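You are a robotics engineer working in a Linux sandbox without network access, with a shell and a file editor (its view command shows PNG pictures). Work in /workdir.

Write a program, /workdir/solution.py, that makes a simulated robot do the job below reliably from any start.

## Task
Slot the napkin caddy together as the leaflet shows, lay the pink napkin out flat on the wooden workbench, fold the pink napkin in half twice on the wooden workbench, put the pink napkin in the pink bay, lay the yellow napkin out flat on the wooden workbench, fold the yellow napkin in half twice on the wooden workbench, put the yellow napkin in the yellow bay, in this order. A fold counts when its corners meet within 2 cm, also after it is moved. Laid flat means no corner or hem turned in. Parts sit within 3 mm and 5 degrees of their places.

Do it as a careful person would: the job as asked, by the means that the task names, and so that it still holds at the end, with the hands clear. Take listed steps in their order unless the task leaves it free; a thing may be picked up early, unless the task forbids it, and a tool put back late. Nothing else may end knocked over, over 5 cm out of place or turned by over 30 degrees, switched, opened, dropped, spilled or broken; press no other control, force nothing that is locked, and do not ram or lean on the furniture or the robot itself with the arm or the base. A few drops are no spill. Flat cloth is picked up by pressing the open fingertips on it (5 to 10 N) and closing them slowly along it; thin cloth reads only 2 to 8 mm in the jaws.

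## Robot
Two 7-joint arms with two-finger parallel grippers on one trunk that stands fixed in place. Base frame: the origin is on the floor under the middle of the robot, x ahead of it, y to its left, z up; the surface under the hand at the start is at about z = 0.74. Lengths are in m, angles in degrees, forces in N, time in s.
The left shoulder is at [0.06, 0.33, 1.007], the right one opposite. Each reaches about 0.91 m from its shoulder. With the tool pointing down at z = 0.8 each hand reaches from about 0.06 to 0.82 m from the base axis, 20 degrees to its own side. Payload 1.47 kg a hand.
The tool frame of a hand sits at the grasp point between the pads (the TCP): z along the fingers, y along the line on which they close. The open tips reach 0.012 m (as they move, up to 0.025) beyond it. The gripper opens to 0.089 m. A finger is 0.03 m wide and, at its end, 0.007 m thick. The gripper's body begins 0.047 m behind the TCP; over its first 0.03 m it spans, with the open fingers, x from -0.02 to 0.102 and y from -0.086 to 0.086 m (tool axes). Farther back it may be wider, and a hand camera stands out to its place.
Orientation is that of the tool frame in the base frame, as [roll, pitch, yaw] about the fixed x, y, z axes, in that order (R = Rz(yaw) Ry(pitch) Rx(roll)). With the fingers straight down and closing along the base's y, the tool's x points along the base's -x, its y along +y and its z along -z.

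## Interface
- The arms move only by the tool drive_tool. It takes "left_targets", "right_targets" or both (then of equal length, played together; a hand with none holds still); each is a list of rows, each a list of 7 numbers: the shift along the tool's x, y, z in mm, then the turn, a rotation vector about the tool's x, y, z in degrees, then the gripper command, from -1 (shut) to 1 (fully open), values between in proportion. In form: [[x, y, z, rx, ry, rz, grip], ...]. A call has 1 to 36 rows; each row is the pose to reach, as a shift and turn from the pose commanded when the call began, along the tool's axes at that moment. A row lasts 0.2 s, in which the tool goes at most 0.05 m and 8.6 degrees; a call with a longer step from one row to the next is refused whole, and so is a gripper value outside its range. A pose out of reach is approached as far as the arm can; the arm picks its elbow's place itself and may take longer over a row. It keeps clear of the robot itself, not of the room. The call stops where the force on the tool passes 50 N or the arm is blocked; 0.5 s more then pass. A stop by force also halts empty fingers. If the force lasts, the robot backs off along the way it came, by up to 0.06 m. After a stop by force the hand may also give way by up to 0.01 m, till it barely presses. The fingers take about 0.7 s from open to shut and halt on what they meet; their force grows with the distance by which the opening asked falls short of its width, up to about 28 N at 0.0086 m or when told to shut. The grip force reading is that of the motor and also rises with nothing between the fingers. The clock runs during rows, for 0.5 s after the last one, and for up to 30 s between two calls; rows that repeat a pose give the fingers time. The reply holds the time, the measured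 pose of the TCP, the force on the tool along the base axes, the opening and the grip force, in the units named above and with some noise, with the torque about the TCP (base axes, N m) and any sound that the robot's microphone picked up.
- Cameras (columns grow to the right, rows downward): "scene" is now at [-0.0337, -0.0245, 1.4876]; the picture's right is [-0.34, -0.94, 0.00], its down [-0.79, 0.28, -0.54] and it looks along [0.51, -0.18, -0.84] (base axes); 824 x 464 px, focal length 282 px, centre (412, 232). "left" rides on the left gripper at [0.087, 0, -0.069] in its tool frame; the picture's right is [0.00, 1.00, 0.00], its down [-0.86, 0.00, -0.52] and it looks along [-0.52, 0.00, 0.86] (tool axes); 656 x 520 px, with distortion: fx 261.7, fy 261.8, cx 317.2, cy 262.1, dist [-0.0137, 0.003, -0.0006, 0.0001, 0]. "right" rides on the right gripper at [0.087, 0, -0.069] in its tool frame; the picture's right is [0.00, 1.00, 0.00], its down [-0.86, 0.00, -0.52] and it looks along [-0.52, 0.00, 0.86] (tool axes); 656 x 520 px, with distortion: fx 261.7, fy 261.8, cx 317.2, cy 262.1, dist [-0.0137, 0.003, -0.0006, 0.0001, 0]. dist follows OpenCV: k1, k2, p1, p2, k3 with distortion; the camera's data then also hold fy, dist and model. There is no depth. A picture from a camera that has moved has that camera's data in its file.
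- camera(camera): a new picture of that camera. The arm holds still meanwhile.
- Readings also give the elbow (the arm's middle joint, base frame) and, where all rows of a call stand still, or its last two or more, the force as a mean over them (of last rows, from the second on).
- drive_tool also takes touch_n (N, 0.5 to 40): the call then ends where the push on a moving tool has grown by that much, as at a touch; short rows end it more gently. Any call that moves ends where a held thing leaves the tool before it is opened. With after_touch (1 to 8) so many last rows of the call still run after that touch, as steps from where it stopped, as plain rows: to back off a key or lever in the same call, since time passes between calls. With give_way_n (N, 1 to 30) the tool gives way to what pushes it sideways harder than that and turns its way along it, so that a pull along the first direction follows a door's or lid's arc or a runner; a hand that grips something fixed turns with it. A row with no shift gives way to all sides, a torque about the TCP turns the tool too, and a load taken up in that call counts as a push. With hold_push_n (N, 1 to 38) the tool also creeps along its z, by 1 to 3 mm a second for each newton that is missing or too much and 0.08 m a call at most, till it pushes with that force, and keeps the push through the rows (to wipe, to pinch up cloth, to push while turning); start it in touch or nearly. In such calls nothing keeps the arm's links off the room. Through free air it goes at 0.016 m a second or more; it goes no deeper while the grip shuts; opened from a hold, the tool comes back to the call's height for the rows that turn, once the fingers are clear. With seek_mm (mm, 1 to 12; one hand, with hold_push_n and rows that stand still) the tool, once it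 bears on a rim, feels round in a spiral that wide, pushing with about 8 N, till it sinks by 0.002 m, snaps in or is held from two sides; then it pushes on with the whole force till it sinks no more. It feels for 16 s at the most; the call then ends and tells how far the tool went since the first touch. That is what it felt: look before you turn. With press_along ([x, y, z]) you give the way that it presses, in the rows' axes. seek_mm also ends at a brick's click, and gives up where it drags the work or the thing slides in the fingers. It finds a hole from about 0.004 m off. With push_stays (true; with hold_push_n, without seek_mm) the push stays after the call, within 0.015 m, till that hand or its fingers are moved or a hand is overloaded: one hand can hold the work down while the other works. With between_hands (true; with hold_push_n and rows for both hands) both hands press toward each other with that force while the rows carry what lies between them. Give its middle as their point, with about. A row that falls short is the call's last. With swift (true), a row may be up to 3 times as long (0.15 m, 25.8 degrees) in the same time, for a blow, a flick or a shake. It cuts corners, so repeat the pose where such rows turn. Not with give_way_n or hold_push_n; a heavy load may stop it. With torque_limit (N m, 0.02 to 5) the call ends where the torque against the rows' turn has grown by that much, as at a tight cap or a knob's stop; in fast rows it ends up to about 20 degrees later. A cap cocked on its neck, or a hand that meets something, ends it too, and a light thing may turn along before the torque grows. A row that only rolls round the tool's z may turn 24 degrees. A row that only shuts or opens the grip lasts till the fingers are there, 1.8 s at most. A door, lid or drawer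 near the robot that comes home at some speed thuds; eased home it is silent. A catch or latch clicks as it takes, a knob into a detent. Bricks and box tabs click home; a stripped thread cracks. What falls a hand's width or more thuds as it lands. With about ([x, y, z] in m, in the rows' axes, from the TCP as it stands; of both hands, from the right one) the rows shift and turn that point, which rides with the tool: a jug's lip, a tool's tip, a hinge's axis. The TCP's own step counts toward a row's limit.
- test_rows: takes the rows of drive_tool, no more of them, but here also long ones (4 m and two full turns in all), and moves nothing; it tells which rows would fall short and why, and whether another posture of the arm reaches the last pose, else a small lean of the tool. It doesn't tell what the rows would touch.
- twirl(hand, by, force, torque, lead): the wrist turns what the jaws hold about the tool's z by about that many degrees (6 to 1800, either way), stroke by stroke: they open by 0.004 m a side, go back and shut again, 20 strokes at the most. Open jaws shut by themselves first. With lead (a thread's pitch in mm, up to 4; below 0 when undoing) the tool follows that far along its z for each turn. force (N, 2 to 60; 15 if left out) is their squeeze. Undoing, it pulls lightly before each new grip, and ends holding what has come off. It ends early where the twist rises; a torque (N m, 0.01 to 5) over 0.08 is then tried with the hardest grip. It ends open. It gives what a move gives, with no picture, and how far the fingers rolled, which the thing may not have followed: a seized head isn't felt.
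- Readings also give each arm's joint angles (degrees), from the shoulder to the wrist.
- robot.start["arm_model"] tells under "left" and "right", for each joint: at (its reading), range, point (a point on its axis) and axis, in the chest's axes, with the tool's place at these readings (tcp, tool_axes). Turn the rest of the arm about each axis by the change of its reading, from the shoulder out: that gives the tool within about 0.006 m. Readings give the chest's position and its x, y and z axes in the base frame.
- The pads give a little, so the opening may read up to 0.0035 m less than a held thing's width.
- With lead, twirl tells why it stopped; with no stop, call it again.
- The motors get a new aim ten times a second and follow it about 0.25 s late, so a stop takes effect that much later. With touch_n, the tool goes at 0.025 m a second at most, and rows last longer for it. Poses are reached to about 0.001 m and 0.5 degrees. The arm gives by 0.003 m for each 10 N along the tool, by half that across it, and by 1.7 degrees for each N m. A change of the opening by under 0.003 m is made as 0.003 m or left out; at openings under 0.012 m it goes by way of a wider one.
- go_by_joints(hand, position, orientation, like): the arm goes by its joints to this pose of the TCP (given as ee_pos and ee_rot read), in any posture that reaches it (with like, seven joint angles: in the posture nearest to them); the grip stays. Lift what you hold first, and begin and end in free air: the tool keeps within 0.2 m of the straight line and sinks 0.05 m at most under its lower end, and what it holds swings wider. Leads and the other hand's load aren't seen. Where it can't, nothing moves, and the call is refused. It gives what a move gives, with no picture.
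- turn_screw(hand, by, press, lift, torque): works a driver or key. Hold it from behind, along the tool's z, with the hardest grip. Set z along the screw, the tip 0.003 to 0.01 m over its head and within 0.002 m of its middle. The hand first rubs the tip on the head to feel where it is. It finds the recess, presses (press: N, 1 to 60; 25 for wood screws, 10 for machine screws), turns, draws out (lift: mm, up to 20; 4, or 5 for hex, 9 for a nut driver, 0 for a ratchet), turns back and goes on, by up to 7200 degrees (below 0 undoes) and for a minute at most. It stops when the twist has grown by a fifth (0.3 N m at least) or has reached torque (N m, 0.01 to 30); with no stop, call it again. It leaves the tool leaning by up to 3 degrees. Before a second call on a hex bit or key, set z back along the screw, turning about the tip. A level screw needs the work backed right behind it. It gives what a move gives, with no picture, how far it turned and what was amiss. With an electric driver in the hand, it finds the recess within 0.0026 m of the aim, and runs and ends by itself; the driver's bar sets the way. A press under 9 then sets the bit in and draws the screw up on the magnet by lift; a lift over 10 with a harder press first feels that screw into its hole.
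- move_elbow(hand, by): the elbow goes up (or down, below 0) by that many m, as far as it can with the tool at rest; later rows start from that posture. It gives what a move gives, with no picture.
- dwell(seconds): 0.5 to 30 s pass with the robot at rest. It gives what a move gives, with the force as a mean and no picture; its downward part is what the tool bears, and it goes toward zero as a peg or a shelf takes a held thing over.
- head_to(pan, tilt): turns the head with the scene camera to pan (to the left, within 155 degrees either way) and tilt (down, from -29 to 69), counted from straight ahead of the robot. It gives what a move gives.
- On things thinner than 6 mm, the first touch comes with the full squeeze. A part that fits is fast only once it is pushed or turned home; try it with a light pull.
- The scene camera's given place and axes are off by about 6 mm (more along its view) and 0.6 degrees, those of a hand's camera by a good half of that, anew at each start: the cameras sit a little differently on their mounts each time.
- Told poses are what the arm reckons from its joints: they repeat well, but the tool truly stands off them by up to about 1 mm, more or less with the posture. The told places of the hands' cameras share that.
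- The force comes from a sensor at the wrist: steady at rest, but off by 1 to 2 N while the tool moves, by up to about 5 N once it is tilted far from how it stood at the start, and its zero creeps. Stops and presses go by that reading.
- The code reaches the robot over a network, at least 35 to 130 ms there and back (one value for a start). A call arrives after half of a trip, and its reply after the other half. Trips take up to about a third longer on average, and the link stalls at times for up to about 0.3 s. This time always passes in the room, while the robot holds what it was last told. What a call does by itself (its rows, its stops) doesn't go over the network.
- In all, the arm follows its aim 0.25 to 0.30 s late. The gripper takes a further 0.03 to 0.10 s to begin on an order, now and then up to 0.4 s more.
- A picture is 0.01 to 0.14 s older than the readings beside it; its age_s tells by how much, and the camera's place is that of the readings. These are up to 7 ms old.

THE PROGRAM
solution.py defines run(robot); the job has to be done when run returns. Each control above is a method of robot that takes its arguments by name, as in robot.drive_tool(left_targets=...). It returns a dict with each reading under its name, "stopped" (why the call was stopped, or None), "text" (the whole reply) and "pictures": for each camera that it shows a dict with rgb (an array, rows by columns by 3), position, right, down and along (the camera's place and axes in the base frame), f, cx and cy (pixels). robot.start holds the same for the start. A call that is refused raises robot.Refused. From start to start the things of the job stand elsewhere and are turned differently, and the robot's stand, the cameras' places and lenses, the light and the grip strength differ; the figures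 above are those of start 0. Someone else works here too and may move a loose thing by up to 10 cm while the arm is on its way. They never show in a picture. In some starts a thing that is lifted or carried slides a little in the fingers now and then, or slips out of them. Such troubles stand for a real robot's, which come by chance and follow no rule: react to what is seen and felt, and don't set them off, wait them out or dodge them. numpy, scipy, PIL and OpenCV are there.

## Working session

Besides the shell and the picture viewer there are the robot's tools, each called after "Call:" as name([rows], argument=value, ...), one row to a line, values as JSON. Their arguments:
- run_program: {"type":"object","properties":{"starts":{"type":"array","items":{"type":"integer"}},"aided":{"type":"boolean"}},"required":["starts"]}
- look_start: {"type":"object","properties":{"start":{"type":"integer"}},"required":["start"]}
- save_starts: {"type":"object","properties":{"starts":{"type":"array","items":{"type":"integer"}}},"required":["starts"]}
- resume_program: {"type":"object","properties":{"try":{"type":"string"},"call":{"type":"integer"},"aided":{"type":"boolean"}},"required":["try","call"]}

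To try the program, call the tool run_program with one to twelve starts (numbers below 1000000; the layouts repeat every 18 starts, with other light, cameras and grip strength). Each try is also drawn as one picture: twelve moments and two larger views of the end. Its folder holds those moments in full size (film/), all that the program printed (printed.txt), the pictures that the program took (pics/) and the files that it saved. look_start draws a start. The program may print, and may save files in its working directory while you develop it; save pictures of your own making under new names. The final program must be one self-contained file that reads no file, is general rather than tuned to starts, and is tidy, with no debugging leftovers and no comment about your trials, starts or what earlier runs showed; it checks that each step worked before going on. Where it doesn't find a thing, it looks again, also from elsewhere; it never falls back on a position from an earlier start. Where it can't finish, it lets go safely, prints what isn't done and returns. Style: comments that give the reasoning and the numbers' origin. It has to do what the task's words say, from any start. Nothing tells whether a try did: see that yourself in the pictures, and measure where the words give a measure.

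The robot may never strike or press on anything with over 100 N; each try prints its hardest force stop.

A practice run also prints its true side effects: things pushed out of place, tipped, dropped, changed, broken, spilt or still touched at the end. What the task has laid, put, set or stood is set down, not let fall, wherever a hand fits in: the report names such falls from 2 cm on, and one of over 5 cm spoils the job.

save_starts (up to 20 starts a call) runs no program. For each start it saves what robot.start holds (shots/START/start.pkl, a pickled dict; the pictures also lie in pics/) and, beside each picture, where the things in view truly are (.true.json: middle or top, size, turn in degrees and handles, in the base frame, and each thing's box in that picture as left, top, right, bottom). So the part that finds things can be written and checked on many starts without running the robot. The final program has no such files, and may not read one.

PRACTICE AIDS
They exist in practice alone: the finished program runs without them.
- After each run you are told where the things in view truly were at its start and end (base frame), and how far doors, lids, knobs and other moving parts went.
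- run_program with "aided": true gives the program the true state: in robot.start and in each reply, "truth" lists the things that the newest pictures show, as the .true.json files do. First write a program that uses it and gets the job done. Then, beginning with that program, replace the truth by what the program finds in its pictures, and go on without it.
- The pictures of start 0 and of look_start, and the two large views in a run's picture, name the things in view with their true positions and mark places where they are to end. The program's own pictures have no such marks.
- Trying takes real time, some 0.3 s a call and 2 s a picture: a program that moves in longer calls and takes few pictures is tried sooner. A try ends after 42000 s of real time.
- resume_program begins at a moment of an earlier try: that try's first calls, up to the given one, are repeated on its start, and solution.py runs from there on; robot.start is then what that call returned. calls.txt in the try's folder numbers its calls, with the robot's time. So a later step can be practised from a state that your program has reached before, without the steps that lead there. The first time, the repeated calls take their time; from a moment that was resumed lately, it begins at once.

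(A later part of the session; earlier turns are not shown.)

```bash
cd /workdir; cat dev/p5_assembly.py
```

```text
BENCH_MIDDLE, BENCH_HALF = (0.55, -0.2), np.array([0.4, 0.8])      # all that the arms can work on
LOOKOUTS = [("right", (0.5, -0.3)), ("left", (0.5, 0.1)), ("right", (0.45, -0.65))]
OVER_PARTS = 0.89           # fingertips reach 0.025 lower, and the tallest part stands up to 0.848


def nearer_hand(xy):
    return min(HANDS, key=lambda h: np.linalg.norm(SHOULDER[h] - xy[:2]))


def places_to_try(worker, shape, last=None):
    """Where a thing may be: where it last was, else as the head sees it, else as the hands see it from high up."""
    if last is not None:
        yield last
    worker.park(*HANDS)
    yield search(worker.view("scene"), shape, BENCH_MIDDLE, BENCH_HALF, 0.005)[0]
    for hand, xy in LOOKOUTS:
        found, score = search(worker.look(hand, xy, 0.42, wound(hand, xy, 180)), shape, xy, np.array([0.35, 0.5]))
        if score > 0.5:
            yield found


def from_above(worker, frame, height, hand=None):
    """A picture of a thing with its length across the picture, where the lens sees farthest."""
    hand = hand or nearer_hand(frame.xy)
    return worker.look(hand, frame.xy, height, wound(hand, frame.xy, frame.yaw + 90, 180))


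def base_in(view, guess):
    """The base as this picture shows it, or None. It is searched for anew if it isn't at the guess."""
    for attempt in range(2):
        frame, points = fit(view, BASE, guess)
        # Of 316 edge points, a hand with a part in it still leaves over 120 in view, on both bays.
        # Half are on the cross edges, which alone tell whether the base is shifted along its length.
        x, y = points[:, :2].T
        if len(points) > 110 and min((x > 0).sum(), (x < 0).sum()) > 25 and (np.abs(y) < 0.0805).sum() > 45:
            return frame
        if attempt == 0:
            guess, _ = search(view, BASE, guess.xy, 0.32)
    return None


def find_caddy(worker, hand=None):
    for guess in places_to_try(worker, BASE, worker.caddy):
        view = from_above(worker, guess, 0.3, hand)
        found = base_in(view, guess)
        if found is not None:
            worker.caddy = found
            return view
    raise Failed("the caddy's base was not found")


def calibrate_cameras(worker):
    """Each hand looks at the base from several sides and heights, also off its middle, or a turn of the
    camera could not be told from a turn of the base. If it is moved meanwhile, the pictures disagree."""
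    plan = {"left": ((-0.12, 0.1, 90, 0.32), (0.12, 0.12, 90, 0.32), (0, 0, 90, 0.18), (0, 0.05, 15, 0.3), (0, 0.15, 185, 0.28)),
            "right": ((0.12, 0, -90, 0.3), (-0.12, 0, -90, 0.3), (0, 0, -90, 0.18), (0, -0.12, -180, 0.28), (0, 0, -270, 0.28))}
    for _ in range(3):
        find_caddy(worker)
        views = [worker.look(hand, worker.caddy.xy + [x, y], height, yaw) for hand in HANDS for x, y, yaw, height in plan[hand]]
        base, mounts, strain = calibrate(views, worker.caddy)
        log('CAL', base.origin, base.yaw, mounts, strain)
        if strain < 1.5:
            worker.mounts.update(mounts)
            worker.caddy = Frame.level(base.xy, BASE_Z, base.yaw)
            return
    raise Failed("the hand cameras could not be calibrated")


def find_side(worker):
    """A side that stands beside the base, with its grooves toward its frame's +y."""
    for guess in places_to_try(worker, SIDE, worker.last_seen.get(SIDE)):
        view = from_above(worker, guess, 0.28)
        guess, _ = search(view, SIDE, guess.xy, 0.3, 0.003)
        frame, points = max((fit(view, SIDE, guess.nudged([0, 0, 0, 0, 0, turn])) for turn in (0, 180)), key=lambda f: len(f[1]))
        log('side', frame.origin, frame.yaw, len(points))
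        if len(points) > 0.65 * len(SIDE.edges) and abs(worker.caddy.into(frame.origin)[1]) > SIDE_Y + 0.01:
            worker.last_seen[SIDE] = frame
            return frame
    raise Failed("a side was not found")


def board_in(view, shape, guess, reach):
    """A board that stands in its tray near the guess, or None. Both faces of its top must show
    farther out than the cleats that hold it, which would else pass for a board."""
    frame, _ = fit(view, shape, guess, reaches=(reach, 0.005, 0.003))
    top = edge_hits(view, shape, frame, 0.003)[0]
    top = top[(top[:, 2] > 0) & (np.abs(top[:, 0]) > 0.04)]
    log(shape.name, frame.origin, frame.yaw, (top[:, 1] > 0).sum(), (top[:, 1] < 0).sum())
    return frame if min((top[:, 1] > 0).sum(), (top[:, 1] < 0).sum()) > 6 else None


def find_board(worker, shape):
    """The divider, or the nearer of the end boards that are left in the tray."""
    for guess in places_to_try(worker, DIVIDER, worker.last_seen.get(DIVIDER)):
        xy = guess.xy - [BOARD_PITCH, 0]
        hand = nearer_hand(xy)
        inward = 90 if hand == "left" else -90          # the camera leads, which saves reach
        view = worker.look(hand, xy, 0.34, inward)
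        tray, score = search(view, BOARD_TRAY, xy, 0.25)
        log('tray', tray.origin, tray.yaw, score)
        if score < 0.65:
            continue
        slots = [tray.nudged([1000 * BOARD_PITCH * k, 0, 0, 0, 0, 90]) for k in (-1, 0, 1)]
        worker.last_seen[DIVIDER] = slots[2]
        for slot in slots[2:] if shape is DIVIDER else slots[:2]:
            view = worker.look(hand, slot.xy, 0.27, inward + wrap(slot.yaw - 90, 180))
            frame = board_in(view, shape, slot, 0.018)
            if frame is not None:
                return frame
    raise Failed("the " + shape.name + " was not found")


def grip_pose(hand, shape, frame, flip, pitch, gap=0.0):
    """Over a part's middle, with the fingertips 20 mm down its faces."""
    return pose(frame.xy, frame.origin[2] + shape.height + 0.005, wound(hand, frame.xy, frame.yaw + flip), pitch, 0, gap)


def sighting_place(caddy, shape, target, camera_side):
    """Where a held part stands out against the base: a side over the bays, a board with the end
    that is under the camera over the pink one. Its underside then clears the sides by 13 mm."""
    if shape is SIDE:
        spot = caddy.out(caddy.into(target.origin) * [1, 0.6, 1])
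    else:
        spot = caddy.out([-0.07, 0, 0]) - 0.06 * np.append(unit(camera_side[:2]), 0)
    return Frame(spot + [0, 0, 0.045], target.axes)


def choose_grip(caddy, shape, source, targets):
    """The place, hand, way round and lean with which the arm reaches all it has to, as upright as may be."""
    options = []
    for target, hand, flip, pitch in itertools.product(targets, HANDS, (0, 180), (0, 10, 20, 30, 40, 50)):
        sighted = sighting_place(caddy, shape, target, -direction(target.yaw + flip))
        poses = [grip_pose(hand, shape, frame, flip, pitch) for frame in (source, sighted, target)]
        if all(reachable(hand, pose(q, z, *q[3:]), 0.04) for q in poses for z in (q[2], TRAVEL_Z)):
            winding = max(abs(q[3] - wrist_middle(hand, q)) for q in poses)
            spare = min(reach_left(hand, q) for q in poses)
            cost = pitch + np.abs(np.diff([q[3] for q in poses])).sum() / 4 + winding / 20 - 200 * min(spare, 0.05)
            options.append((cost, len(options), (target, hand, flip, pitch)))
    if not options:
        raise Failed("no hand reaches both the " + shape.name + " and its place")
    return min(options)[2]


class Carried:
    """A rigid part in a hand."""

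    def __init__(self, worker, hand, shape, frame):
        self.worker, self.hand, self.shape = worker, hand, shape
        self.taken_at = worker.aim[hand].copy()
        self.seen_at(frame)

    def seen_at(self, frame):
        self.part, self.tool = frame, self.worker.tool(self.hand)

    def frame(self):
        return self.part.carried(self.tool, self.worker.tool(self.hand))

    def held(self):
        return abs(self.worker.opening(self.hand) - self.shape.thickness) < 0.003

    def pose_for(self, frame):
        """The hand's pose that brings the part to a frame."""
        tool = self.tool.carried(self.part, frame)
        yaw, pitch, roll = Rotation.from_matrix(tool.axes @ FINGERS_DOWN).as_euler("ZYX", degrees=True)
        return pose(tool.xy, tool.origin[2], wound(self.hand, tool.xy, yaw), pitch, -roll, 0)

    def bring(self, goal, height):
        self.worker.go(self.hand, pose(z=height), pose(goal, height, *goal[3:]), goal, goal, goal, step=0.03)
        return self.held()


def take_part(worker, hand, shape, frame, flip, pitch):
    """Looks once more from just above, then grips and lifts a little. Returns None if that fails."""
    worker.park(other(hand))
    grip = grip_pose(hand, shape, frame, flip, pitch, 0.03)
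    worker.travel({hand: pose(grip, OVER_PARTS, *grip[3:])})
    view = worker.view(hand)
    if shape is SIDE:
        frame, points = fit(view, SIDE, frame)
        frame = frame if len(points) > 90 else None
    else:
        frame = board_in(view, shape, frame, 0.008)
    if frame is None:
        return None
    grip = grip_pose(hand, shape, frame, flip, pitch, 0.03)
    worker.go(hand, pose(grip, OVER_PARTS, *grip[3:]))
    if not worker.go(hand, grip, step=0.01, touch_n=8):
        worker.still({hand: [0, 0]})
        part = Carried(worker, hand, shape, frame)
        if part.held():
            worker.shift(hand, [0, 0, 0.02], step=0.01)
        if part.held():
            return part
    worker.still({hand: [0.03]})
    worker.go(hand, pose(z=OVER_PARTS))
    return None


def sight(part, place):
    """Measures the held part and the base in one picture, so that the camera's own error drops out."""
    worker, hand, shape = part.worker, part.hand, part.shape
    model = SIDE if shape is SIDE else board_shape(shape.name, shape.height, "teal" if shape is DIVIDER else "wood on pink")
    for _ in range(4):
        target = place(worker.caddy)
        camera_side = tool_axes(part.pose_for(target))[:, 0]
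        if not part.bring(part.pose_for(sighting_place(worker.caddy, shape, target, camera_side)), TRAVEL_Z):
            return False
        view = worker.view(hand)
        base = base_in(view, worker.caddy)
        if base is None:
            worker.go(hand, pose(z=1.02), pose(), pose())
            worker.caddy = base_in(worker.view(hand), worker.caddy) or worker.caddy
            continue
        moved = np.linalg.norm(base.xy - worker.caddy.xy)
        log('base', (worker.caddy.into(base.origin) * 1000).round(2), base.yaw - worker.caddy.yaw)
        worker.caddy = base
        if moved < 0.015:
            # The pads fix a part across its thickness; along them it may have slid.
            doubt = (10, 1, 3, 0, 3, 0.5) if shape is SIDE else (10, 1, 0, 0, 0, 0.5)
            found, points = fit(view, model, part.frame(), doubt, (0.012 if shape is SIDE else 0.006, 0.003, 0.0012))
            log('held', (part.frame().into(found.origin) * 1000).round(2), Rotation.from_matrix(part.frame().axes.T @ found.axes).as_rotvec(degrees=True).round(2), len(points), (np.abs(points[:, 0]) > 0.087).sum())
            if len(points) > 30:
                part.seen_at(found)
            return True
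    return False


def caught_ends(shape, off):
    """Which ends of a part land on the rim if it is off by (along, across, across at an end through a
    turn). Grooves leave 0.5 mm each way; the dowels' round tips guide a hole in from a little farther."""
    ends = np.array([-1, 1])
    along, across = off[..., :1], np.abs(off[..., 1:2] + ends * off[..., 2:])
    return np.hypot(along, across) > 0.0008 if shape is SIDE else (ends * along > 0.0005) | (across > 0.0005)


def feel_in(part, seat):
    """Dips the part 2 mm into its joints, no more: on a rim it would tip in the pads. Force and torque tell
    which end is caught, that rules out guesses at the true seat, and the best one left is tried next."""
    worker, hand = part.worker, part.hand
    rim = DOWEL_HEIGHT if part.shape is SIDE else SIDE.height
    along, across, _ = turn_z(seat[3]).T
    to_pose = np.zeros((3, 7))
    to_pose[0, :3], to_pose[1, :3], to_pose[2, 3] = along, across, np.degrees(1 / BAY_X)
    guesses = np.random.default_rng(0).normal(0, [0.0009, 0.0008, 0.0005], (1500, 3))
    odds, aim = np.ones(len(guesses)), np.zeros(3)
    for _ in range(8):
        above = seat + aim @ to_pose + pose((0, 0), rim + 0.011, 0, 0, 0, 0)
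        worker.go(hand, pose(z=max(above[2], worker.aim[hand][2])), pose(above, KEEP, *above[3:]), above, above, above, step=0.03)
        force, torque = worker.force(hand), worker.torque(hand)
        for height in (0.008, 0.005, 0.002, 0, -0.0022):      # from high up, since it may have slid down in the pads
            worker.go(hand, pose(z=seat[2] + rim + height), pose(), pose(), pose())
            push = (worker.force(hand) - force)[2]
            if push > 1.3:              # three times the noise of a reading at rest
                break
        else:
            return True
        lever = -(worker.torque(hand) - torque) @ across / push
        off = worker.at(hand) - seat
        off = np.array([off[:3] @ along, off[:3] @ across, np.radians(off[3]) * BAY_X])
        log('caught', (aim * 1000).round(2), (off * 1000).round(2), height, push, lever)
        odds *= np.where((caught_ends(part.shape, off - guesses) == [lever < 0.035, lever > -0.035]).all(1), 1, 0.05)
        aim = guesses[(~caught_ends(part.shape, guesses[:, None] - guesses).any(2) @ odds).argmax()]
    return False


def press_home(part, seat):
    """Down to the base and a firm push. True if the part got there, give or take a slide in the pads:
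    with one end left on a rim, its middle would stop at least 12 mm high."""
    worker, hand = part.worker, part.hand
    worker.go(hand, pose(z=seat[2] - 0.004), step=0.004, touch_n=8)
    log('down', (worker.at(hand) - seat) * [1000, 1000, 1000, 1, 1, 1, 1])
    if worker.at(hand)[2] - seat[2] > 0.0105:
        return False
    worker.still({hand: [0] * 4}, hold_push_n=12, press_along=(tool_axes(seat).T @ [0, 0, -1]).tolist())
    return part.held()


def put_back(part):
    """Stands a part where it came from, which also sets it straight for the next grip. If it
    stops high, it is on a cleat, and the hand tries a little to either side."""
    worker, hand, goal = part.worker, part.hand, part.taken_at
    for aside in (0, 0.0015, -0.0015, 0.003, -0.003):
        above = pose(goal[:2] + aside * direction(goal[3] + 90), goal[2] + 0.04, *goal[3:])
        if not part.held() or not part.bring(above, above[2] if aside else TRAVEL_Z):
            break
        worker.go(hand, pose(z=goal[2] - 0.012), step=0.004, touch_n=5)
        log('back', (worker.at(hand) - goal)[2] * 1000)
        if worker.at(hand)[2] < goal[2] + 0.012:
            break
    worker.still({hand: [0.03]})
    worker.go(hand, pose(z=TRAVEL_Z))


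def check_top(worker, hand, shape, place):
    """Presses on a part's top with the shut fingertips: that seats it and measures its height."""
    touching = BASE_Z + shape.height + TIP_REACH
    worker.go(hand, pose(z=touching + 0.02))
    upright = pose(place.xy, touching + 0.012, worker.aim[hand][3], 0, 0, 0.03)
    if not reachable(hand, upright):
        worker.park(hand)
        hand = other(hand)
        upright[3] = wound(hand, place.xy, place.yaw, 180)
    worker.travel({hand: upright})
    worker.still({hand: [0]})
    for force in (10, 25):
        worker.go(hand, pose(z=touching - 0.008), step=0.004, touch_n=force)
        proud = worker.at(hand)[2] - touching
        log('top', proud * 1000)
        if proud < 0.002:
            break
    worker.go(hand, pose(z=OVER_PARTS + 0.01))
    if abs(proud) > 0.003:
        raise Failed("the %s stands %.0f mm off its seat" % (shape.name, proud * 1000))


def fit_part(worker, shape, source, places):
    """Takes a part and seats it at one of the places (functions of the base's frame), which it returns."""
    targets = [place(worker.caddy) for place in places]
    target, hand, flip, pitch = choose_grip(worker.caddy, shape, source, targets)
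    place = places[targets.index(target)]
    log('GRIP', shape.name, hand, flip, pitch)
    part = take_part(worker, hand, shape, source, flip, pitch)
    if part is None:
        return None
    for _ in range(2):
        if not sight(part, place):
            break
        seat = part.pose_for(place(worker.caddy))
        if feel_in(part, seat) and press_home(part, seat):
            worker.still({hand: [0.03]})
            check_top(worker, hand, shape, place(worker.caddy))
            return place
    put_back(part)
    return None


def assemble(worker):
    """The leaflet's order: both sides with their grooves inward, both end boards, then the divider."""
    def at(x, y, yaw):
        return lambda base: base.nudged([1000 * x, 1000 * y, 0, 0, 0, yaw])

    calibrate_cameras(worker)
    steps = ((SIDE, [(0, -SIDE_Y, [0]), (0, SIDE_Y, [180])]),
             (END_BOARD, [(END_X, 0, [90, -90]), (-END_X, 0, [90, -90])]),
             (DIVIDER, [(0, 0, [90, -90])]))
    for shape, spots in steps:
        failures = 0
        while spots:
            source = find_side(worker) if shape is SIDE else find_board(worker, shape)
            places = {at(x, y, yaw): (x, y, yaws) for x, y, yaws in spots for yaw in yaws}
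            done = fit_part(worker, shape, source, list(places))
            if done:
                spots.remove(places[done])
            else:
                failures += 1
                if failures > 4:
                    raise Failed("the " + shape.name + " could not be fitted")
                find_caddy(worker)
```

```bash
cd /workdir; cat dev/p6_outline.py; sed -n 1,250p dev/p7_flatten.py
```

```text
NAPKIN = 0.2555             # side of a napkin, measured on one lying flat
DOT_PITCH = 0.00884         # its dots form a square lattice that runs along the diagonals


def fit_line(points):
    """Middle, direction (first to last point) and scatter of a run of points."""
    middle = points.mean(0)
    _, spread, axes = np.linalg.svd(points - middle, full_matrices=False)
    along = axes[0] * np.sign(axes[0] @ (points[-1] - points[0]) or 1.0)
    return middle, along, spread[1] / np.sqrt(len(points))


def crossing(point_a, along_a, point_b, along_b):
    return point_a + along_a * np.linalg.lstsq(np.column_stack([along_a, -along_b]), point_b - point_a, rcond=None)[0][0]


def paleness(rgb):
    """Peaks on the white dots of either napkin, whatever the shade."""
    red, green = hues(rgb, 0.6)
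    return -np.abs(red - green)


class Outline:
    """A napkin's silhouette on a top view: points 1 mm apart, anticlockwise from above."""

    def __init__(self, top, mask):
        self.top, self.mask = top, mask
        contour = max(cv2.findContours(mask.astype(np.uint8), cv2.RETR_EXTERNAL, cv2.CHAIN_APPROX_NONE)[0], key=len)
        points = top.place(ndimage.gaussian_filter1d(contour[:, 0, ::-1].astype(float), 1.2, axis=0, mode="wrap"))
        following = np.roll(points, -1, 0)
        area = np.sum(points[:, 0] * following[:, 1] - points[:, 1] * following[:, 0]) / 2
        points = points if area > 0 else points[::-1]
        loop = np.vstack([points, points[:1]])
        run = np.concatenate([[0], np.cumsum(np.linalg.norm(np.diff(loop, axis=0), axis=1))])
        self.points = np.column_stack([np.interp(np.arange(0, run[-1], 0.001), run, c) for c in loop.T])
        self.area = mask.sum() * top.cell ** 2
        self.middle = top.grid[mask].mean(0)
        self.dots = paleness(top.rgb)
        self.whole = not (ndimage.binary_dilation(mask, iterations=3) & ~top.seen).any()

    def run(self, start, stop):
        return self.points[np.arange(start, stop, 1 if stop > start else -1) % len(self.points)]

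    def hem(self, index, reach=14):
        """The point of the outline at an index, and the outward normal there."""
        middle, along, _ = fit_line(self.run(index - reach, index + reach + 1))
        return middle, np.array([along[1], -along[0]])

    def leaves(self, start, out):
        """Where a straight way from inside leaves the cloth."""
        way = start + np.arange(0, 0.25, 0.001)[:, None] * out
        return way[(self.top.sample(self.mask, way) > 0.5).argmin()]

    def touches(self, outline, within=0.015):
        return outline is not None and cKDTree(self.points).query(outline.points)[0].min() < within

    def rectangle(self):
        """The rectangle that the outline follows, with each side on the median of its stretch of
        outline. Returns its corners, anticlockwise, and how far each is from the cloth."""
        corners = cv2.boxPoints(cv2.minAreaRect(self.points.astype(np.float32) * 1000)).astype(float) / 1000
        corners = corners[np.argsort([heading(c - self.middle) for c in corners])]
        sides = []
        for a, b in zip(corners, np.roll(corners, -1, 0)):
            along, length = unit(b - a), np.linalg.norm(b - a)
            offset = self.points - a
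            run, depth = offset @ along, offset @ [-along[1], along[0]]
            near = (np.abs(run / length - 0.5) < 0.38) & (depth < 0.03)
            if near.sum() < 20:
                sides.append((a, along))
                continue
            line = cv2.fitLine(self.points[near].astype(np.float32) * 1000, cv2.DIST_L1, 0, 0.01, 0.001).ravel()
            sides.append((line[2:] / 1000, line[:2]))
        corners = np.array([crossing(*sides[k - 1], *sides[k]) for k in range(4)])
        return corners, cKDTree(self.points).query(corners)[0]

    def lattice(self, place, radius=0.011):
        """Direction (mod 90 degrees) and clearness of the dot lattice round a place."""
        offset = self.top.grid - place
        near = self.mask & (np.abs(offset).max(2) < 2.5 * radius)
        near &= ndimage.binary_erosion(self.mask, iterations=2)
        if near.sum() < 100:
            return 0.0, 0.0
        offset = offset[near]
        weight = np.exp(-(offset ** 2).sum(1) / (2 * radius ** 2))
        dots = self.dots[near] - np.average(self.dots[near], weights=weight)
        angles = np.arange(0, 180, 3.0)
        along = offset @ direction(angles)
        # A raised patch looks coarser and a sloping one finer, so three pitches are tried.
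        waves = np.max([np.abs((weight * dots) @ np.exp(2j * np.pi * along / (DOT_PITCH * k))) for k in (0.88, 1.0, 1.12)], 0)
        both = np.sqrt(waves[:30] * waves[30:]) / np.sqrt(weight.sum() * (weight * dots ** 2).sum())
        return angles[both.argmax()], both.max()

    def corners(self):
        """Every sharp bend of the outline, with how much it looks like a corner of the cloth itself."""
        back, ahead = np.roll(self.points, 25, 0) - self.points, np.roll(self.points, -25, 0) - self.points
        opening = np.degrees(np.arctan2(ahead[:, 0] * back[:, 1] - ahead[:, 1] * back[:, 0], (back * ahead).sum(1))) % 360
        smooth = ndimage.gaussian_filter1d(opening, 3, mode="wrap")
        found = []
        for index in np.flatnonzero((smooth == ndimage.minimum_filter1d(smooth, 41, mode="wrap")) & (smooth < 135)):
            first, second = fit_line(self.run(index - 10, index - 42)), fit_line(self.run(index + 10, index + 42))
            out = -unit(first[1] + second[1])
            near = self.run(index - 12, index + 13)
            index += int((near @ out).argmax()) - 12
            tip = self.points[index % len(self.points)]
            angle = np.degrees(np.arccos(np.clip(first[1] @ second[1], -1, 1)))
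            rows, clear = self.lattice(tip - 0.024 * out)
            skew = [abs(wrap(heading(leg[1]) - rows - 45, 90)) for leg in (first, second)]
            found.append(dict(index=index % len(self.points), tip=tip, out=out, angle=angle, skew=skew, clear=clear,
                              blunt=(crossing(*first[:2], *second[:2]) - tip) @ out, rough=max(first[2], second[2])))
        return found


def napkin_outline(view, colour, centre, half, z, allowed=None, cell=0.001, least=0.005):
    """The largest patch of a napkin's colour, with its white dots filled in; None if there is none."""
    top = TopView(view, centre, half, z, cell)
    mask = colour_masks(top.rgb, top.wood)[colour] & top.seen
    if allowed is not None:
        mask &= allowed(top)
    mask = mask.astype(np.uint8)
    mask = cv2.morphologyEx(mask, cv2.MORPH_CLOSE, cv2.getStructuringElement(cv2.MORPH_ELLIPSE, (7, 7)))
    mask = cv2.morphologyEx(mask, cv2.MORPH_OPEN, np.ones((3, 3), np.uint8))
    labels, count = ndimage.label(mask)
    if count == 0:
        return None
    sizes = np.bincount(labels.ravel())[1:]
    if sizes.max() < least / top.cell ** 2:
        return None
    return Outline(top, ndimage.binary_fill_holes(labels == sizes.argmax() + 1))


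class Rectangle:
    """A flat or folded napkin: its middle, its size along its axes, and their yaw nearest to a guess."""

    def __init__(self, outline, yaw):
        corners, self.gaps = outline.rectangle()
        sides = np.roll(corners, -1, 0) - corners
        turns = np.array([wrap(heading(side) - yaw, 90) for side in sides])
        self.yaw = yaw + np.average(turns, weights=np.linalg.norm(sides, axis=1))
        self.ahead, self.left = direction(self.yaw), direction(self.yaw + 90)
        self.middle = corners.mean(0)
        axes = np.column_stack([self.ahead, self.left])
        self.size = 2 * np.abs((corners - self.middle) @ axes).mean(0)
        self.points = (outline.points - self.middle) @ axes
        # Where the cloth reaches farthest along the diagonals: far left, far right, near left, near right.
        self.tips = self.points[(self.points @ [[1, 1, -1, -1], [1, -1, 1, -1]]).argmax(0)]
        beyond = (np.abs(self.points) - self.size / 2).max(1)
        self.bulge, self.dent = beyond.max(), -beyond.min()
        log('RECT', self.middle, round(self.yaw, 1), (self.size * 1000).round(1), (self.gaps * 1000).round(1), round(self.bulge * 1000, 1), round(self.dent * 1000, 1), 'spans', (1000 * np.array([self.end_spans(0), self.end_spans(1)])).round().ravel(), 'far', round(1000 * np.linalg.norm(self.tips[0] - self.tips[1]), 1))

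    def span(self, axis, aside):
        """The cloth's extent along an axis, so far beside the middle."""
        band = self.points[np.abs(self.points[:, 1 - axis] - aside) < 0.008, axis]
        return np.median(band[band > 0]) - np.median(band[band < 0]) if (band > 0).any() and (band < 0).any() else 0.0

    def end_spans(self, axis):
        """The extent along an axis close to either side, where the corners show in it."""
        return np.array([self.span(axis, side * (self.size[1 - axis] / 2 - 0.02)) for side in (1, -1)])

    def fits(self, size, under, over, rough):
        """True if no side is more than under or over a size, and the outline strays by no more than rough."""
        off = self.size - size
        return (off + under).min() > 0 and off.max() < over and max(self.gaps.max(), self.bulge, self.dent) < rough


def bench_edge(top, outward):
    """The edge of the bench's top that faces along a base axis, as a point and its outward normal, or None.
    Red less blue is over twice as high on the wood as on the floor, also where the wood is overexposed."""
    masks = colour_masks(top.rgb, top.wood)
    warmth = ndimage.gaussian_filter(top.rgb[..., 0].astype(float) - top.rgb[..., 2], 1)
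    labels, count = ndimage.label(top.seen & (warmth > 0.58 * np.median(warmth[masks["wood"] & top.seen])))
    if count == 0:
        return None
    bench = labels == np.bincount(labels.ravel())[1:].argmax() + 1
    depth = np.where(bench, top.grid @ outward, -np.inf)
    last = bench & (depth == depth.max(np.abs(outward).argmax(), keepdims=True))
    hidden = ndimage.binary_opening(masks["pink"] | masks["yellow"]) | ~top.seen
    points = top.grid[last & ~ndimage.binary_dilation(hidden, iterations=4, border_value=1)]
    inliers = points
    for tolerance in (0.01, 0.004, 0.002):
        if len(inliers) < 50:
            return None
        line = cv2.fitLine(inliers.astype(np.float32) * 1000, cv2.DIST_L1, 0, 0.01, 0.001).ravel().astype(float)
        point, normal = line[2:] / 1000, np.array([line[1], -line[0]])
        inliers = points[np.abs((points - point) @ normal) < tolerance]
    normal *= np.sign(normal @ outward)
    return (point + top.cell / 2 * normal, normal) if normal @ outward > 0.95 and len(inliers) > len(points) / 2 else None


CLOTH_Z = BENCH + 0.002
PRESSED_Z = BENCH + TIP_REACH + 0.001       # the TCP while the fingertips stand on the cloth
PINCH_GAP = 0.03            # narrower jaws slip off the hem instead of buckling it
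LIP = 0.0127                # a pinch leaves the hem creased this far in
FRESH_LIP, IRONED_LIP = 0.0075, 0.0045      # least heights: a sound lip stands 12 mm high, and 10 once ironed
# What shut jaws read: empty under 0.3 mm, on one layer of cloth 1.4 to 1.8 by the grip's strength,
# on two layers 0.35 to 0.9 more, on four 3.1 to 3.6.
HOLDS = 0.0007
TWO_LAYERS, FOUR_LAYERS = (HOLDS, 0.0032), (0.0026, 0.0039)
PATIENCE = 6000             # s on the robot's clock after which no napkin is laid out anew


class Spoilt(Failed):
    """A step went wrong in a way that laying the napkin out anew can mend."""


def tip_reach(gap):
    """How far the fingertips stand out beyond the TCP, measured by touching the bench."""
    return np.interp(gap, (0, 0.02, 0.04, 0.06, FULL_GAP), (0.0247, 0.0257, 0.0242, 0.0214, 0.0122))


def tip_pose(xy, z, yaw, pitch=0.0, roll=0.0, gap=0.0):
    """The pose that brings the point between the fingertips, not the TCP, to a place."""
    q = pose(xy, z, yaw, pitch, roll, gap)
    q[:3] -= TIP_REACH * tool_axes(q)[:, 2]
    return q


def lean_toward(way, yaw, degrees):
    """The roll that points the fingers a little along a level way that runs with the closing line."""
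    return degrees * np.sign(direction(yaw - 90) @ way)


def off_caddy(worker, places, half=(0.19, 0.1)):
    return (np.abs((places - worker.caddy.xy) @ worker.caddy.axes[:2, :2]) > half).any(-1)


def workable(worker, hand, q):
    """In reach, with the fingers beside the caddy. The gripper's body, which spans 0.102 to the camera's
    side and begins 0.07 above the tips, clears the sides, but not the end boards' arches or the divider."""
    turn = turn_z(q[3])[:2, :2].T
    fingers = q[:2] + box(0, 0, 0.02, 0.03) @ turn
    body = q[:2] + np.mgrid[-0.115:0.04:0.015, -0.06:0.07:0.015].reshape(2, -1).T @ turn
    clear = off_caddy(worker, fingers).all() and all(off_caddy(worker, body, half).all() for half in ((0.18, 0.065), (0.015, 0.1)))
    camera = q[:2] - CAMERA_IN_TOOL[0] * direction(q[3])
    crossed = np.linalg.norm([q[:2], camera] - SHOULDER[other(hand)], axis=1).min() < 0.175      # the robot would keep it off
    return reachable(hand, q, -0.01) and not crossed and (q[2] > 0.87 or clear)


class Space:
    """A stretch of bare bench: the x of the bench's near edge and of the stretch's far end,
    the y of its middle and of the bench's left edge, and the places that trays take up."""

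    def __init__(self, near, end, y, left, trays):
        self.near, self.end, self.y, self.left, self.trays = near, end, y, left, trays
        self.other_napkin = np.inf          # the x at which it begins
        # A hem that is let go ends up to 0.035 beyond the jaws.
        self.release = min(near + NAPKIN - 0.015, end - 0.04)
        self.middle = np.array([self.release + 0.035 - NAPKIN / 2, y])

    def on_bench(self, place, margin):
        """True if a fingertip can stand there: so far from the edges, and half its width from a tray's rim."""
        return place[0] > self.near + margin and place[1] < self.left - margin and self.trays.query(place)[0] > 0.015


def abreast(middle, z, width, yaws, turn=0.0):
    """Both hands side by side, the left one on the left; turned as a pair by an angle."""
    return {h: pose(middle + side * width / 2 * direction(90 + turn), z, yaws[h] + turn, 0, 0, 0) for h, side in zip(HANDS, (1, -1))}


CAMERAS_OUTWARD = {"left": 270.0, "right": -270.0}


def survey(worker):
    """Finds the bench's edges and the deepest stretch in front of the trays that both hands can work on."""
    for shift in (0, 0.1, -0.1):
        find_caddy(worker)
        xy = np.array([0.4, worker.caddy.xy[1] + 0.36])
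        top = TopView(worker.look("left", xy + [0, shift], 0.5, 180), xy + [0, shift], np.array([0.3, 0.48]), BENCH, 0.002)
        near, left = bench_edge(top, np.array([-1, 0])), bench_edge(top, np.array([0, 1]))
        log('EDGES', near, left)
        if near is None or left is None:
            continue
        near, left = near[0][0], left[0][1]
        xs, ys = top.grid[..., 0], top.grid[..., 1]
        floors = ndimage.binary_opening(colour_masks(top.rgb, top.wood)["grey"] & top.seen, iterations=3)
        floors &= (xs > near + 0.02) & (ys < left - 0.02)
        trays = ndimage.binary_dilation(floors, iterations=7)       # with their rims and what those hide
        blocked = trays | ~off_caddy(worker, top.grid)
        options = []
        for y in np.arange(xy[1] - 0.04, left - NAPKIN / 2 - 0.02, 0.01):
            space = Space(near, xs[blocked & (np.abs(ys - y) < NAPKIN / 2 + 0.015)].min(initial=near + 0.35), y, left, cKDTree(top.grid[trays]))
            stages = [abreast(np.array([x, y]), z, 0.22, CAMERAS_OUTWARD)
                      for x, z in ((near - 0.03, 0.93), (near + 0.035, PRESSED_Z), (near + NAPKIN, PRESSED_Z))]
            if space.end > near + NAPKIN - 0.005 and all(workable(worker, h, stage[h]) for stage in stages for h in HANDS):
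                options.append((min(space.end, near + 0.3) - 0.05 * abs(y - xy[1]), len(options), space))
        if options:
            log('SPACE', vars(max(options)[2]))
            return max(options)[2]
    raise Failed("no room was found on the bench to spread a napkin")


def napkin_in(worker, view, colour, space, centre, half, cell=0.001, least=0.005):
    def allowed(top):           # the bays have the napkins' colours, and so has the leaflet, which stands 0.56 back
        return off_caddy(worker, top.grid) & (top.grid[..., 0] < space.near + 0.55)
    return napkin_outline(view, colour, centre, half, CLOTH_Z, allowed, cell, least)


def napkin_places(worker, colour, space):
    """Where a napkin may be: where it was left, else as the head sees it, else as the hands see it from high up."""
    if colour in worker.last_seen:
        yield worker.last_seen[colour]
    worker.park(*HANDS)
    lookouts = (("left", (0.4, space.left - 0.2)), ("left", (0.65, space.left - 0.2)), ("right", (0.45, -0.25)))
    for view in itertools.chain([worker.view("scene")], (worker.look(h, xy, 0.5, wound(h, xy, 180)) for h, xy in lookouts)):
        outline = napkin_in(worker, view, colour, space, BENCH_MIDDLE, BENCH_HALF + [0.05, 0.1], 0.003)
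        if outline is not None:
            yield outline.middle


def see_napkin(worker, colour, space, height=0.4):
    """A napkin's whole outline, from straight above."""
    for xy in napkin_places(worker, colour, space):
        for extra in (0, 0.04, 0.1):
            hand = "left" if xy[1] > -0.25 else "right"
            outline = napkin_in(worker, worker.look(hand, xy, height + extra, wound(hand, xy, 180)), colour, space, xy, 0.3)
            if outline is None:
                break
            xy = worker.last_seen[colour] = outline.middle
            if outline.whole:
                state(colour, 'seen area %.3f' % (outline.area / NAPKIN ** 2))
                return outline
    raise Failed("the " + colour + " napkin was not found on the bench")


def slide(worker, hand, start, to, by=0.0):
    """Presses on the cloth and takes it along, also turning: it slips on the bench long before it does under the tips."""
    worker.park(other(hand))
    worker.travel({hand: pose(start, 0.81, *start[3:])})
    push = worker.push([hand], 5)
    worker.go(hand, pose(z=BENCH + 0.0035 + tip_reach(start[6])), step=0.02)
    worker.go(hand, *[pose()] * 6, pose(to, yaw=start[3] + by), hold_push_n=push, step=0.03, turn=6)
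    worker.go(hand, pose(z=0.86))


def drag(worker, space, outline, way, by):
    """Slides a crumpled napkin by a shift, with the shut fingertips on its farthest part along a way."""
    inner = outline.top.grid[ndimage.binary_erosion(outline.mask, iterations=14)]
    for place in inner[np.argsort(-inner @ way)][::200]:
        goal = np.clip(place + by, [space.near + 0.03, -np.inf], [np.inf, space.left - 0.03])
        for hand in sorted(HANDS, key=lambda h: np.linalg.norm(SHOULDER[h] - place)):
            start = pose(place, PRESSED_Z, wound(hand, place, 180, 180), 0, 0, 0)
            if space.on_bench(place, 0.02) and workable(worker, hand, start) and workable(worker, hand, pose(goal, *start[2:])):
                log('DRAG', hand, place, by)
                slide(worker, hand, start, goal)
                return outline.middle + goal - place
    raise Failed("no hand reaches a napkin")


def clear_space(worker, colour, later, space):
    """Slides the napkin whose turn is still to come behind the stretch where the other will be spread.
    If the two are crumpled up against each other, that other one is drawn away first."""
    for attempt in range(6):
        behind = see_napkin(worker, later, space)
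        outline = napkin_in(worker, behind.top.view, colour, space, behind.middle, 0.3, least=0.001)
        lacking = space.release + 0.04 - behind.points[:, 0].min()
        if lacking < 0 and not behind.touches(outline):
            return
        if behind.touches(outline) and attempt % 3 < 2:
            outline = see_napkin(worker, colour, space)
            if outline.area < 0.6 * NAPKIN ** 2:
                way = unit(unit(outline.middle - behind.middle) + 3 * (space.middle - outline.middle))
                worker.last_seen[colour] = drag(worker, space, outline, way, 0.07 * way)
                continue
        worker.last_seen[later] = drag(worker, space, behind, np.array([-1, 0]), np.array([max(lacking, 0) + 0.035, 0]))


def see_alone(worker, colour, later, space):
    """A napkin's outline, with the other one out of its way."""
    for cleared in (False, True):
        outline = see_napkin(worker, colour, space)
        behind = later and napkin_in(worker, outline.top.view, later, space, outline.middle, 0.3, least=0.001)
        space.other_napkin = behind.points[:, 0].min() if behind else np.inf
        if cleared or not (outline.touches(behind, 0.006) or space.other_napkin < space.release + 0.03):
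            return outline
        clear_space(worker, colour, later, space)


def pinch(worker, spots, span=PINCH_GAP, floor=BENCH):
    """Each hand takes a loop of cloth at its {hand: (place on the edge, outward normal, yaw)}. The outer
    finger starts beside the cloth and sweeps in while the inner one stays, so that nothing is dragged.
    The hand leans so that the outer tip is the lower one; level, it may skim over the hem. The jaws
    close in small steps, since the push is not kept up while they move."""
    empty = sorted(spots, key=lambda h: h in worker.parked)
    for wide, lean, push in ((span, 2, 10), (span + 0.012, 0, 12)):
        starts = {}
        for h in empty:
            place, out, yaw = spots[h]
            starts[h] = tip_pose(place - (wide / 2 - 0.002) * out, floor + 0.035, yaw, 0, lean_toward(-out, yaw, lean), wide)
        worker.travel(starts)
        push = worker.push(empty, push)
        worker.move({h: [pose(z=floor + 0.003 + tip_reach(wide))] for h in empty}, step=0.02)
        gaps = [wide, wide, *np.linspace(wide, 0.013, 6)[1:], 0, 0]
        worker.move({h: [pose(starts[h][:2] - (wide - g) / 2 * spots[h][1], gap=g) for g in gaps] for h in empty}, hold_push_n=push)
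        worker.move({h: [pose(z=floor + 0.045, roll=0), pose()] for h in empty})
        log('PINCH', lean, [worker.opening(h) for h in spots])
        empty = [h for h in empty if worker.opening(h) < HOLDS]
        if not empty:
            return True
    return False


def holding(worker, hands, layers=(HOLDS, np.inf)):
    return all(layers[0] < worker.opening(h) < layers[1] for h in hands)


def let_go(worker, hands):
    worker.still({h: [0.045] for h in hands})
    worker.move({h: [pose(z=max(worker.aim[h][2], 0.88))] for h in hands})


def corner_score(corner, leg=None):
    """1 for a right angle whose legs run as hems do, at 45 degrees to the dots; less for other bends."""
    sharp = np.clip((135 - corner["angle"]) / 35, 0, 1)
    hems = np.exp(-(np.array(corner["skew"]) / 16) ** 2)
    return sharp * (0.2 + 0.4 * (hems.mean() if leg is None else hems[leg]) + 0.4 * hems.prod() * (corner["angle"] > 65))


def lay_by_corner(worker, colour, space, outline, inset, chance):
    """Hangs the napkin by its likeliest corner, so that it falls open, and draws it out along the bench."""
    options = []
    for corner, hand, flip in itertools.product(outline.corners(), HANDS, (90, -90)):
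        yaw = wound(hand, corner["tip"], heading(corner["out"]) + flip)
        turn = wrap(-90 - heading(corner["out"]))
        end = pose(space.middle + [0.01, -0.13], 0.785, yaw + turn, 0, 0, 0)
        begin = pose(end[:2] + [0, 0.4], 1.12, yaw + turn, 0, 0, 0)     # the diagonal is 0.36 long
        poses = pose(corner["tip"], PRESSED_Z, yaw, 0, 0, 0), begin, end
        if space.on_bench(corner["tip"], 0.008) and all(workable(worker, hand, q) for q in poses):
            score = corner_score(corner) + 4 * np.linalg.norm(corner["tip"] - outline.middle) - abs(turn) / 500
            options.append((score + 2 * chance(), len(options), hand, corner, yaw, begin, end))
    if not options:
        way = space.middle - outline.middle
        worker.last_seen[colour] = drag(worker, space, outline, way, way + np.clip([chance(), chance()], -0.03, 0.03))
        return
    _, _, hand, corner, yaw, begin, end = max(options)
    log('ONE', inset, hand, corner['tip'], corner['angle'], corner['skew'], yaw, end[3] - yaw)
    worker.park(other(hand))
    if pinch(worker, {hand: (corner["tip"] - inset * corner["out"], corner["out"], yaw)}, 0.036):
```

```bash
cd /workdir; sed -n 251,500p dev/p7_flatten.py
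```

```text
        def on_way(share, z):
            return pose(begin[:2] + share * (end[:2] - begin[:2]), z)
        worker.go(hand, pose(outline.middle, 0.97), pose(z=1.12), begin, step=0.045)
        worker.go(hand, on_way(0.3, 1.06), on_way(0.55, 0.96), on_way(0.8, 0.85), end, step=0.04)
        worker.last_seen[colour] = space.middle
    let_go(worker, [hand])


def spot_beside(outline, index, way, inset):
    """The first place along the edge from a corner where the inner finger would stand on the cloth."""
    for along in range(16, 70, 3):
        place, normal = outline.hem(index + way * along, 11)
        place = place - inset * normal
        finger = place - (PINCH_GAP + 0.001) * normal + np.linspace(-0.012, 0.012, 7)[:, None] * [-normal[1], normal[0]]
        if outline.top.sample(outline.mask, finger).mean() > 0.7:
            break
    return place, normal


def hands_apart(poses):
    """True if neither the grippers with their cameras nor a gripper and the other arm come too close."""
    share = np.linspace(0, 1, 12)[:, None]
    body = {h: q[:2] - 0.087 * share * direction(q[3]) for h, q in poses.items()}
    arm = {h: SHOULDER[h] + share * (q[:2] - SHOULDER[h]) for h, q in poses.items()}
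    return all(cKDTree(body[h]).query(body[other(h)])[0].min() > 0.1 and cKDTree(arm[h]).query(poses[other(h)][:2])[0] > 0.125
               for h in HANDS)


def lane(space, width):
    """The y along which two hands lay a napkin. The left one has no room to spare toward its shoulder."""
    return space.y - max(width - 0.22, 0) / 2


class Pair:
    """A way for both hands to take two places of the outline and to bring them abreast."""

    def __init__(self, ends, flips):
        self.turn, self.width = wrap(heading(ends[0][0] - ends[1][0]) - 90), np.linalg.norm(ends[0][0] - ends[1][0])
        self.spots = {h: (*end, wound(h, end[0], heading(end[1]) + flip)) for h, end, flip in zip(HANDS, ends, flips)}
        self.yaws = {h: spot[2] - self.turn - wrap(spot[2] - self.turn - 90, 180) for h, spot in self.spots.items()}
        self.turns_over = (ends[0][1] + ends[1][1]) @ direction(self.turn) < 0
        cameras_inward = (wrap(self.yaws["left"]) > 0) + (wrap(self.yaws["right"]) < 0)
        self.cost = abs(self.turn) / 300 + 0.1 * cameras_inward

    def possible(self, worker, space):
        y = lane(space, self.width)
        stages = [{h: pose(place, PRESSED_Z, yaw, 0, 0, 0) for h, (place, _, yaw) in self.spots.items()},
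                  abreast(np.array([space.near - 0.03, y]), 0.93, self.width, self.yaws),
                  abreast(np.array([space.release, y]), 0.79, self.width, self.yaws)]
        return abs(self.turn) < 125 and all(hands_apart(s) and all(workable(worker, h, s[h]) for h in HANDS) for s in stages)


def likely_hems(outline):
    """Stretches of the outline as (first index, last index, score): 2.6 for a whole hem between two corners."""
    corners = outline.corners()
    for a, b in itertools.permutations(corners, 2):
        length = np.linalg.norm(a["tip"] - b["tip"])
        yield a["index"], b["index"], corner_score(a, 1) + corner_score(b, 0) + 0.6 * np.exp(-((length - 0.245) / 0.02) ** 2)
    for corner in corners:          # the hem's other corner may be hidden
        yield corner["index"], corner["index"] + 225, corner_score(corner, 1)
        yield corner["index"] - 225, corner["index"], corner_score(corner, 0)


def best_pair(worker, outline, space, inset, stale, worn, chance):
    """The stretch of outline that is most like a hem: its score and the Pair that takes it. A pinch leaves a
    ridge, and turning the napkin over makes that a lip by which the hem can be folded; so a whole hem is
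    rather laid that way. So is a doubled napkin, that its open side may get its turn. If the last lay is
    stale, the same edge is not laid the same way again. If the near hem is worn, it would give no lip."""
    options = []
    for first, last, score in likely_hems(outline):
        length = np.linalg.norm(outline.run(first, first + 1) - outline.run(last, last + 1))
        way_round = 0.001 * ((last - first) % len(outline.points))
        ends = spot_beside(outline, first, 1, inset), spot_beside(outline, last, -1, inset)
        if not 0.15 < length < 0.32 or way_round > 1.3 * length or not all(space.on_bench(p + 0.006 * n, 0.003) for p, n in ends):
            continue
        score -= way_round / length - 1
        luck = chance()
        for order, flips in itertools.product((ends, ends[::-1]), itertools.product((90, -90), repeat=2)):
            pair = Pair(order, flips)
            in_line = abs(pair.turn) < 45
            if not (stale and in_line and not pair.turns_over) and pair.possible(worker, space):
                liking = pair.turns_over * (0.9 if score > 2.1 else 0.6 if inset else -0.5)
                # A hem that is nearly in place is taken as it lies: turned, it would bring old creases to the sides.
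                cost = pair.cost + (1.5 * in_line if worn else (score > 2.1) * abs(pair.turn) / 200)
                options.append((score + liking - cost + luck, len(options), score, pair))
    return max(options)[2:] if options else (0, None)


def lay_by_pair(worker, colour, space, outline, pair):
    """Hangs the napkin between both hands in front of the bench and draws it in over the edge, which
    sweeps the lower hem out. Lowered onto the bench instead, that hem would roll under.
    Returns whether both hands kept their hold."""
    def follow(stages, **options):
        worker.move({h: [stage[h] for stage in stages] for h in HANDS}, **options)

    log('TWO', 'FLIP' if pair.turns_over else 'STRAIGHT', pair.spots, pair.yaws, pair.turn)
    if pinch(worker, pair.spots):
        left, right = (worker.aim[h][:2] for h in HANDS)
        width, yaws, turn = np.linalg.norm(left - right) - 0.004, pair.yaws, pair.turn
        over = np.array([space.near + 0.1, lane(space, width)])
        follow([abreast(((left + right) / 2 + outline.middle) / 2, 0.88, width, yaws, turn)]
               + [abreast(outline.middle + t * (over - outline.middle), 1.05, width, yaws, turn * (1 - t))
                  for t in np.linspace(0, 1, int(abs(turn) / 15) + 2)], step=0.045)
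        # Taut at 2 N, then 5 mm of slack.
        follow([abreast(over, 1.05, max(width, 0.26), yaws)], step=0.004, touch_n=2)
        width = worker.at("left")[1] - worker.at("right")[1] - 0.005
        log('WIDTH', width, [worker.opening(h) for h in HANDS])
        front = space.near - 0.03 if holding(worker, HANDS) else space.near + 0.03
        path = ((front, 1.05), (front, 1.05), (front, 0.93), (space.near + 0.03, 0.86), (space.near + 0.12, 0.80), (space.release, 0.79))
        follow([abreast(np.array([x, lane(space, width)]), z, width, yaws) for x, z in path], step=0.03)
        worker.last_seen[colour] = space.middle
    held = holding(worker, HANDS)
    let_go(worker, HANDS)
    return held


def iron(worker, place, out):
    """Strokes the hem at a place outward: one fingertip holds the cloth 44 mm inside it, and the other,
    which bears less, pushes over what stands up."""
    inner = place - 0.044 * out
    # Reaching across gets the arms in each other's way, but close to its shoulder the left one folds up tight and may stick.
    tight = np.linalg.norm(place - SHOULDER["left"]) < 0.2 and place[1] < 0.22
    for hand in HANDS[::-1] if tight else HANDS if place[1] < 0.27 else ["left"]:
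        yaws = sorted((wound(hand, inner, heading(out) + side) for side in (90, -90)), key=lambda y: abs(y - worker.aim[hand][3]))
        for yaw in yaws:
            start = tip_pose(inner, 0.78, yaw, 0, lean_toward(out, yaw, 1.5))
            stroke = [pose(start[:2] + gap / 2 * out, BENCH + 0.003 + tip_reach(gap), *start[3:6], gap)
                      for gap in (0, 0, 0, *np.linspace(0.013, 0.06, 6))]
            if workable(worker, hand, stroke[0]) and workable(worker, hand, stroke[-1]):
                worker.park(other(hand))
                worker.travel({hand: start})
                push = worker.push([hand], 4)
                worker.go(hand, stroke[0], step=0.02)
                worker.go(hand, *stroke[1:], hold_push_n=push)
                worker.go(hand, pose(z=TRAVEL_Z))
                log('IRON', hand, place, out)
                return
    log('NOIRON', place, out)


def strokes(square, again):
    """Where to iron, as (place on the cloth, way outward). At first both ways at each corner, where the jaws
    have left creases; if that was not enough, wherever the napkin is still short."""
    axes = square.ahead, square.left
    if again:
        lines = [(axis, aside) for axis in (0, 1) for aside in (-0.11, -0.055, 0, 0.055, 0.11) if square.span(axis, aside) < NAPKIN - 0.006]
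    else:
        lines = itertools.product((0, 1), (-0.11, 0.11))
    return [(square.middle + aside * axes[1 - axis], way * axes[axis]) for axis, aside in lines for way in (-1, 1)]


def square_up(worker, colour, space, square, by):
    """Slides an open napkin away from the robot by a length and turns it square. Returns its new outline."""
    start = pose(square.middle, 0, wound("left", square.middle, square.yaw, 180), 0, 0, FULL_GAP)
    slide(worker, "left", start, square.middle + [by, 0], -square.yaw)
    log('NOTE squared', round(by, 3))
    return see_napkin(worker, colour, space)


def lies_open(outline):
    """True if no more than a hem or a corner is turned in."""
    return Rectangle(outline, 0).fits(NAPKIN, 0.03, 0.01, 0.03)


def lies_flat(outline):
    """A hem or corner that is turned in takes a whole lip's width, 12 mm, off the outline."""
    return Rectangle(outline, 0).fits(NAPKIN, 0.008, 0.006, 0.008)


def smooth_out(worker, colour, space, outline):
    """Irons a napkin that lies open, twice if need be. Returns its new outline."""
    for again in (False, True):
        square = Rectangle(outline, 0)
        # The fingers need 0.033 beyond the far hem's crease, and both hands work best square to the robot.
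        crowded = square.middle[0] + square.size[0] / 2 - again * LIP + 0.033 - min(space.end, space.other_napkin)
        if crowded > 0.004 or abs(square.yaw) > 8:
            outline = square_up(worker, colour, space, square, -max(crowded, 0))
            square = Rectangle(outline, 0)
        for start, out in strokes(square, again):
            iron(worker, outline.leaves(start, out), out)
        outline = see_napkin(worker, colour, space)
        if lies_flat(outline) or not lies_open(outline):
            break
    return outline


def lip_heights(worker, colour, space, outline):
    """How high the far and the near hem of an open napkin stand, each at its left and right corner.
    What is raised shows farther out from low above the napkin than it did from high up."""
    square = Rectangle(outline, 0)
    heights = np.zeros((2, 2))
    for column, side in enumerate((1, -1)):
        beside = side * square.left
        view = worker.look("left", square.middle + 0.11 * beside, 0.15, square.yaw + 90)
        low = napkin_in(worker, view, colour, space, square.middle, 0.18)
        for row, out in enumerate((square.ahead, -square.ahead) if low else ()):
            starts = square.middle + 0.09 * out + np.arange(0.108, 0.12, 0.001)[:, None] * beside
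            reach = np.array([np.mean([o.leaves(start, out) @ out for start in starts]) for o in (outline, low)])
            lenses = np.array([o.top.view.frame.origin for o in (outline, low)])
            slope = (reach - lenses[:, :2] @ out) / (lenses[:, 2] - CLOTH_Z)
            heights[row, column] = (reach[1] - reach[0]) / (slope[1] - slope[0])
    return heights


def lay_flat(worker, colour, later, space, doubled, dice):
    """Lays the napkin out again and again, each time by the best corners that show, till it is a full
    square. Returns its Rectangle; the far hem is then left with a low lip that points outward."""
    laid, by_corner, stuck, area = None, False, int(doubled), 0
    for attempt in range(30):
        if worker.reading["time_s"] > PATIENCE:
            break
        outline = see_alone(worker, colour, later, space)
        # A corner that lacks its lip curls in the first fold two times in three, so that is the last resort.
        fussy = attempt < 12
        far, near = lip_heights(worker, colour, space, outline) if fussy and lies_open(outline) else np.zeros((2, 2))
        if laid and laid.turns_over and not stuck and lies_open(outline) and (far.min() > FRESH_LIP or not fussy):
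            outline = smooth_out(worker, colour, space, outline)
            far, near = lip_heights(worker, colour, space, outline) if fussy and lies_open(outline) else np.zeros((2, 2))
            square = Rectangle(outline, 0)
            # A far corner that is tucked under hardly dents the outline, but shortens its hem by 7 mm or more.
            lost = NAPKIN - np.linalg.norm(square.tips[0] - square.tips[1])
            if lies_flat(outline) and (far.min() > IRONED_LIP and lost < 0.007 if fussy else lost < 0.011):
                return square
        # Turning over swaps the hems, and the corners that stood with those that lay flat. That gives two lips
        # at once if both near corners lie flat, and in a second go if both far ones stand. Else a side is taken, once.
        worn = near.max() > IRONED_LIP > far.min() and not (laid and abs(laid.turn) > 60)
        # A finger has to stand between the near hem and the bench's edge.
        if outline.area > 0.9 * NAPKIN ** 2 and outline.points[:, 0].min() < space.near + 0.011:
            square = Rectangle(outline, 0)
            outline = square_up(worker, colour, space, square, space.near + 0.018 - square.middle[0] - square.points[:, 0].min())
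        # A napkin that stays small is doubled along the edge taken. A pinch inside the edge gets the top layer alone.
        before, area = area, outline.area / NAPKIN ** 2
        gained = area > before + 0.05
        stuck = 0 if area > 0.7 or by_corner or (laid and gained) else stuck + bool(laid)
        inset = 0.015 * bool(stuck)

        def chance():               # grows, so that a grip that keeps failing is not chosen for ever
            return dice.normal(0, min(0.04 + 0.015 * attempt, 0.3))
        score, pair = best_pair(worker, outline, space, inset, area > 0.9 or (laid and not gained), worn, chance)
        log('PAIR', score, stuck, 'worn' * bool(worn))
        by_corner = pair is None or stuck > 2 or score < (0.3 if by_corner else 2.0 if area < 0.42 else 0.9)
        if by_corner:
            lay_by_corner(worker, colour, space, outline, inset, chance)
        laid = pair if not by_corner and lay_by_pair(worker, colour, space, outline, pair) else None
    raise Failed("the " + colour + " napkin could not be laid flat")
```

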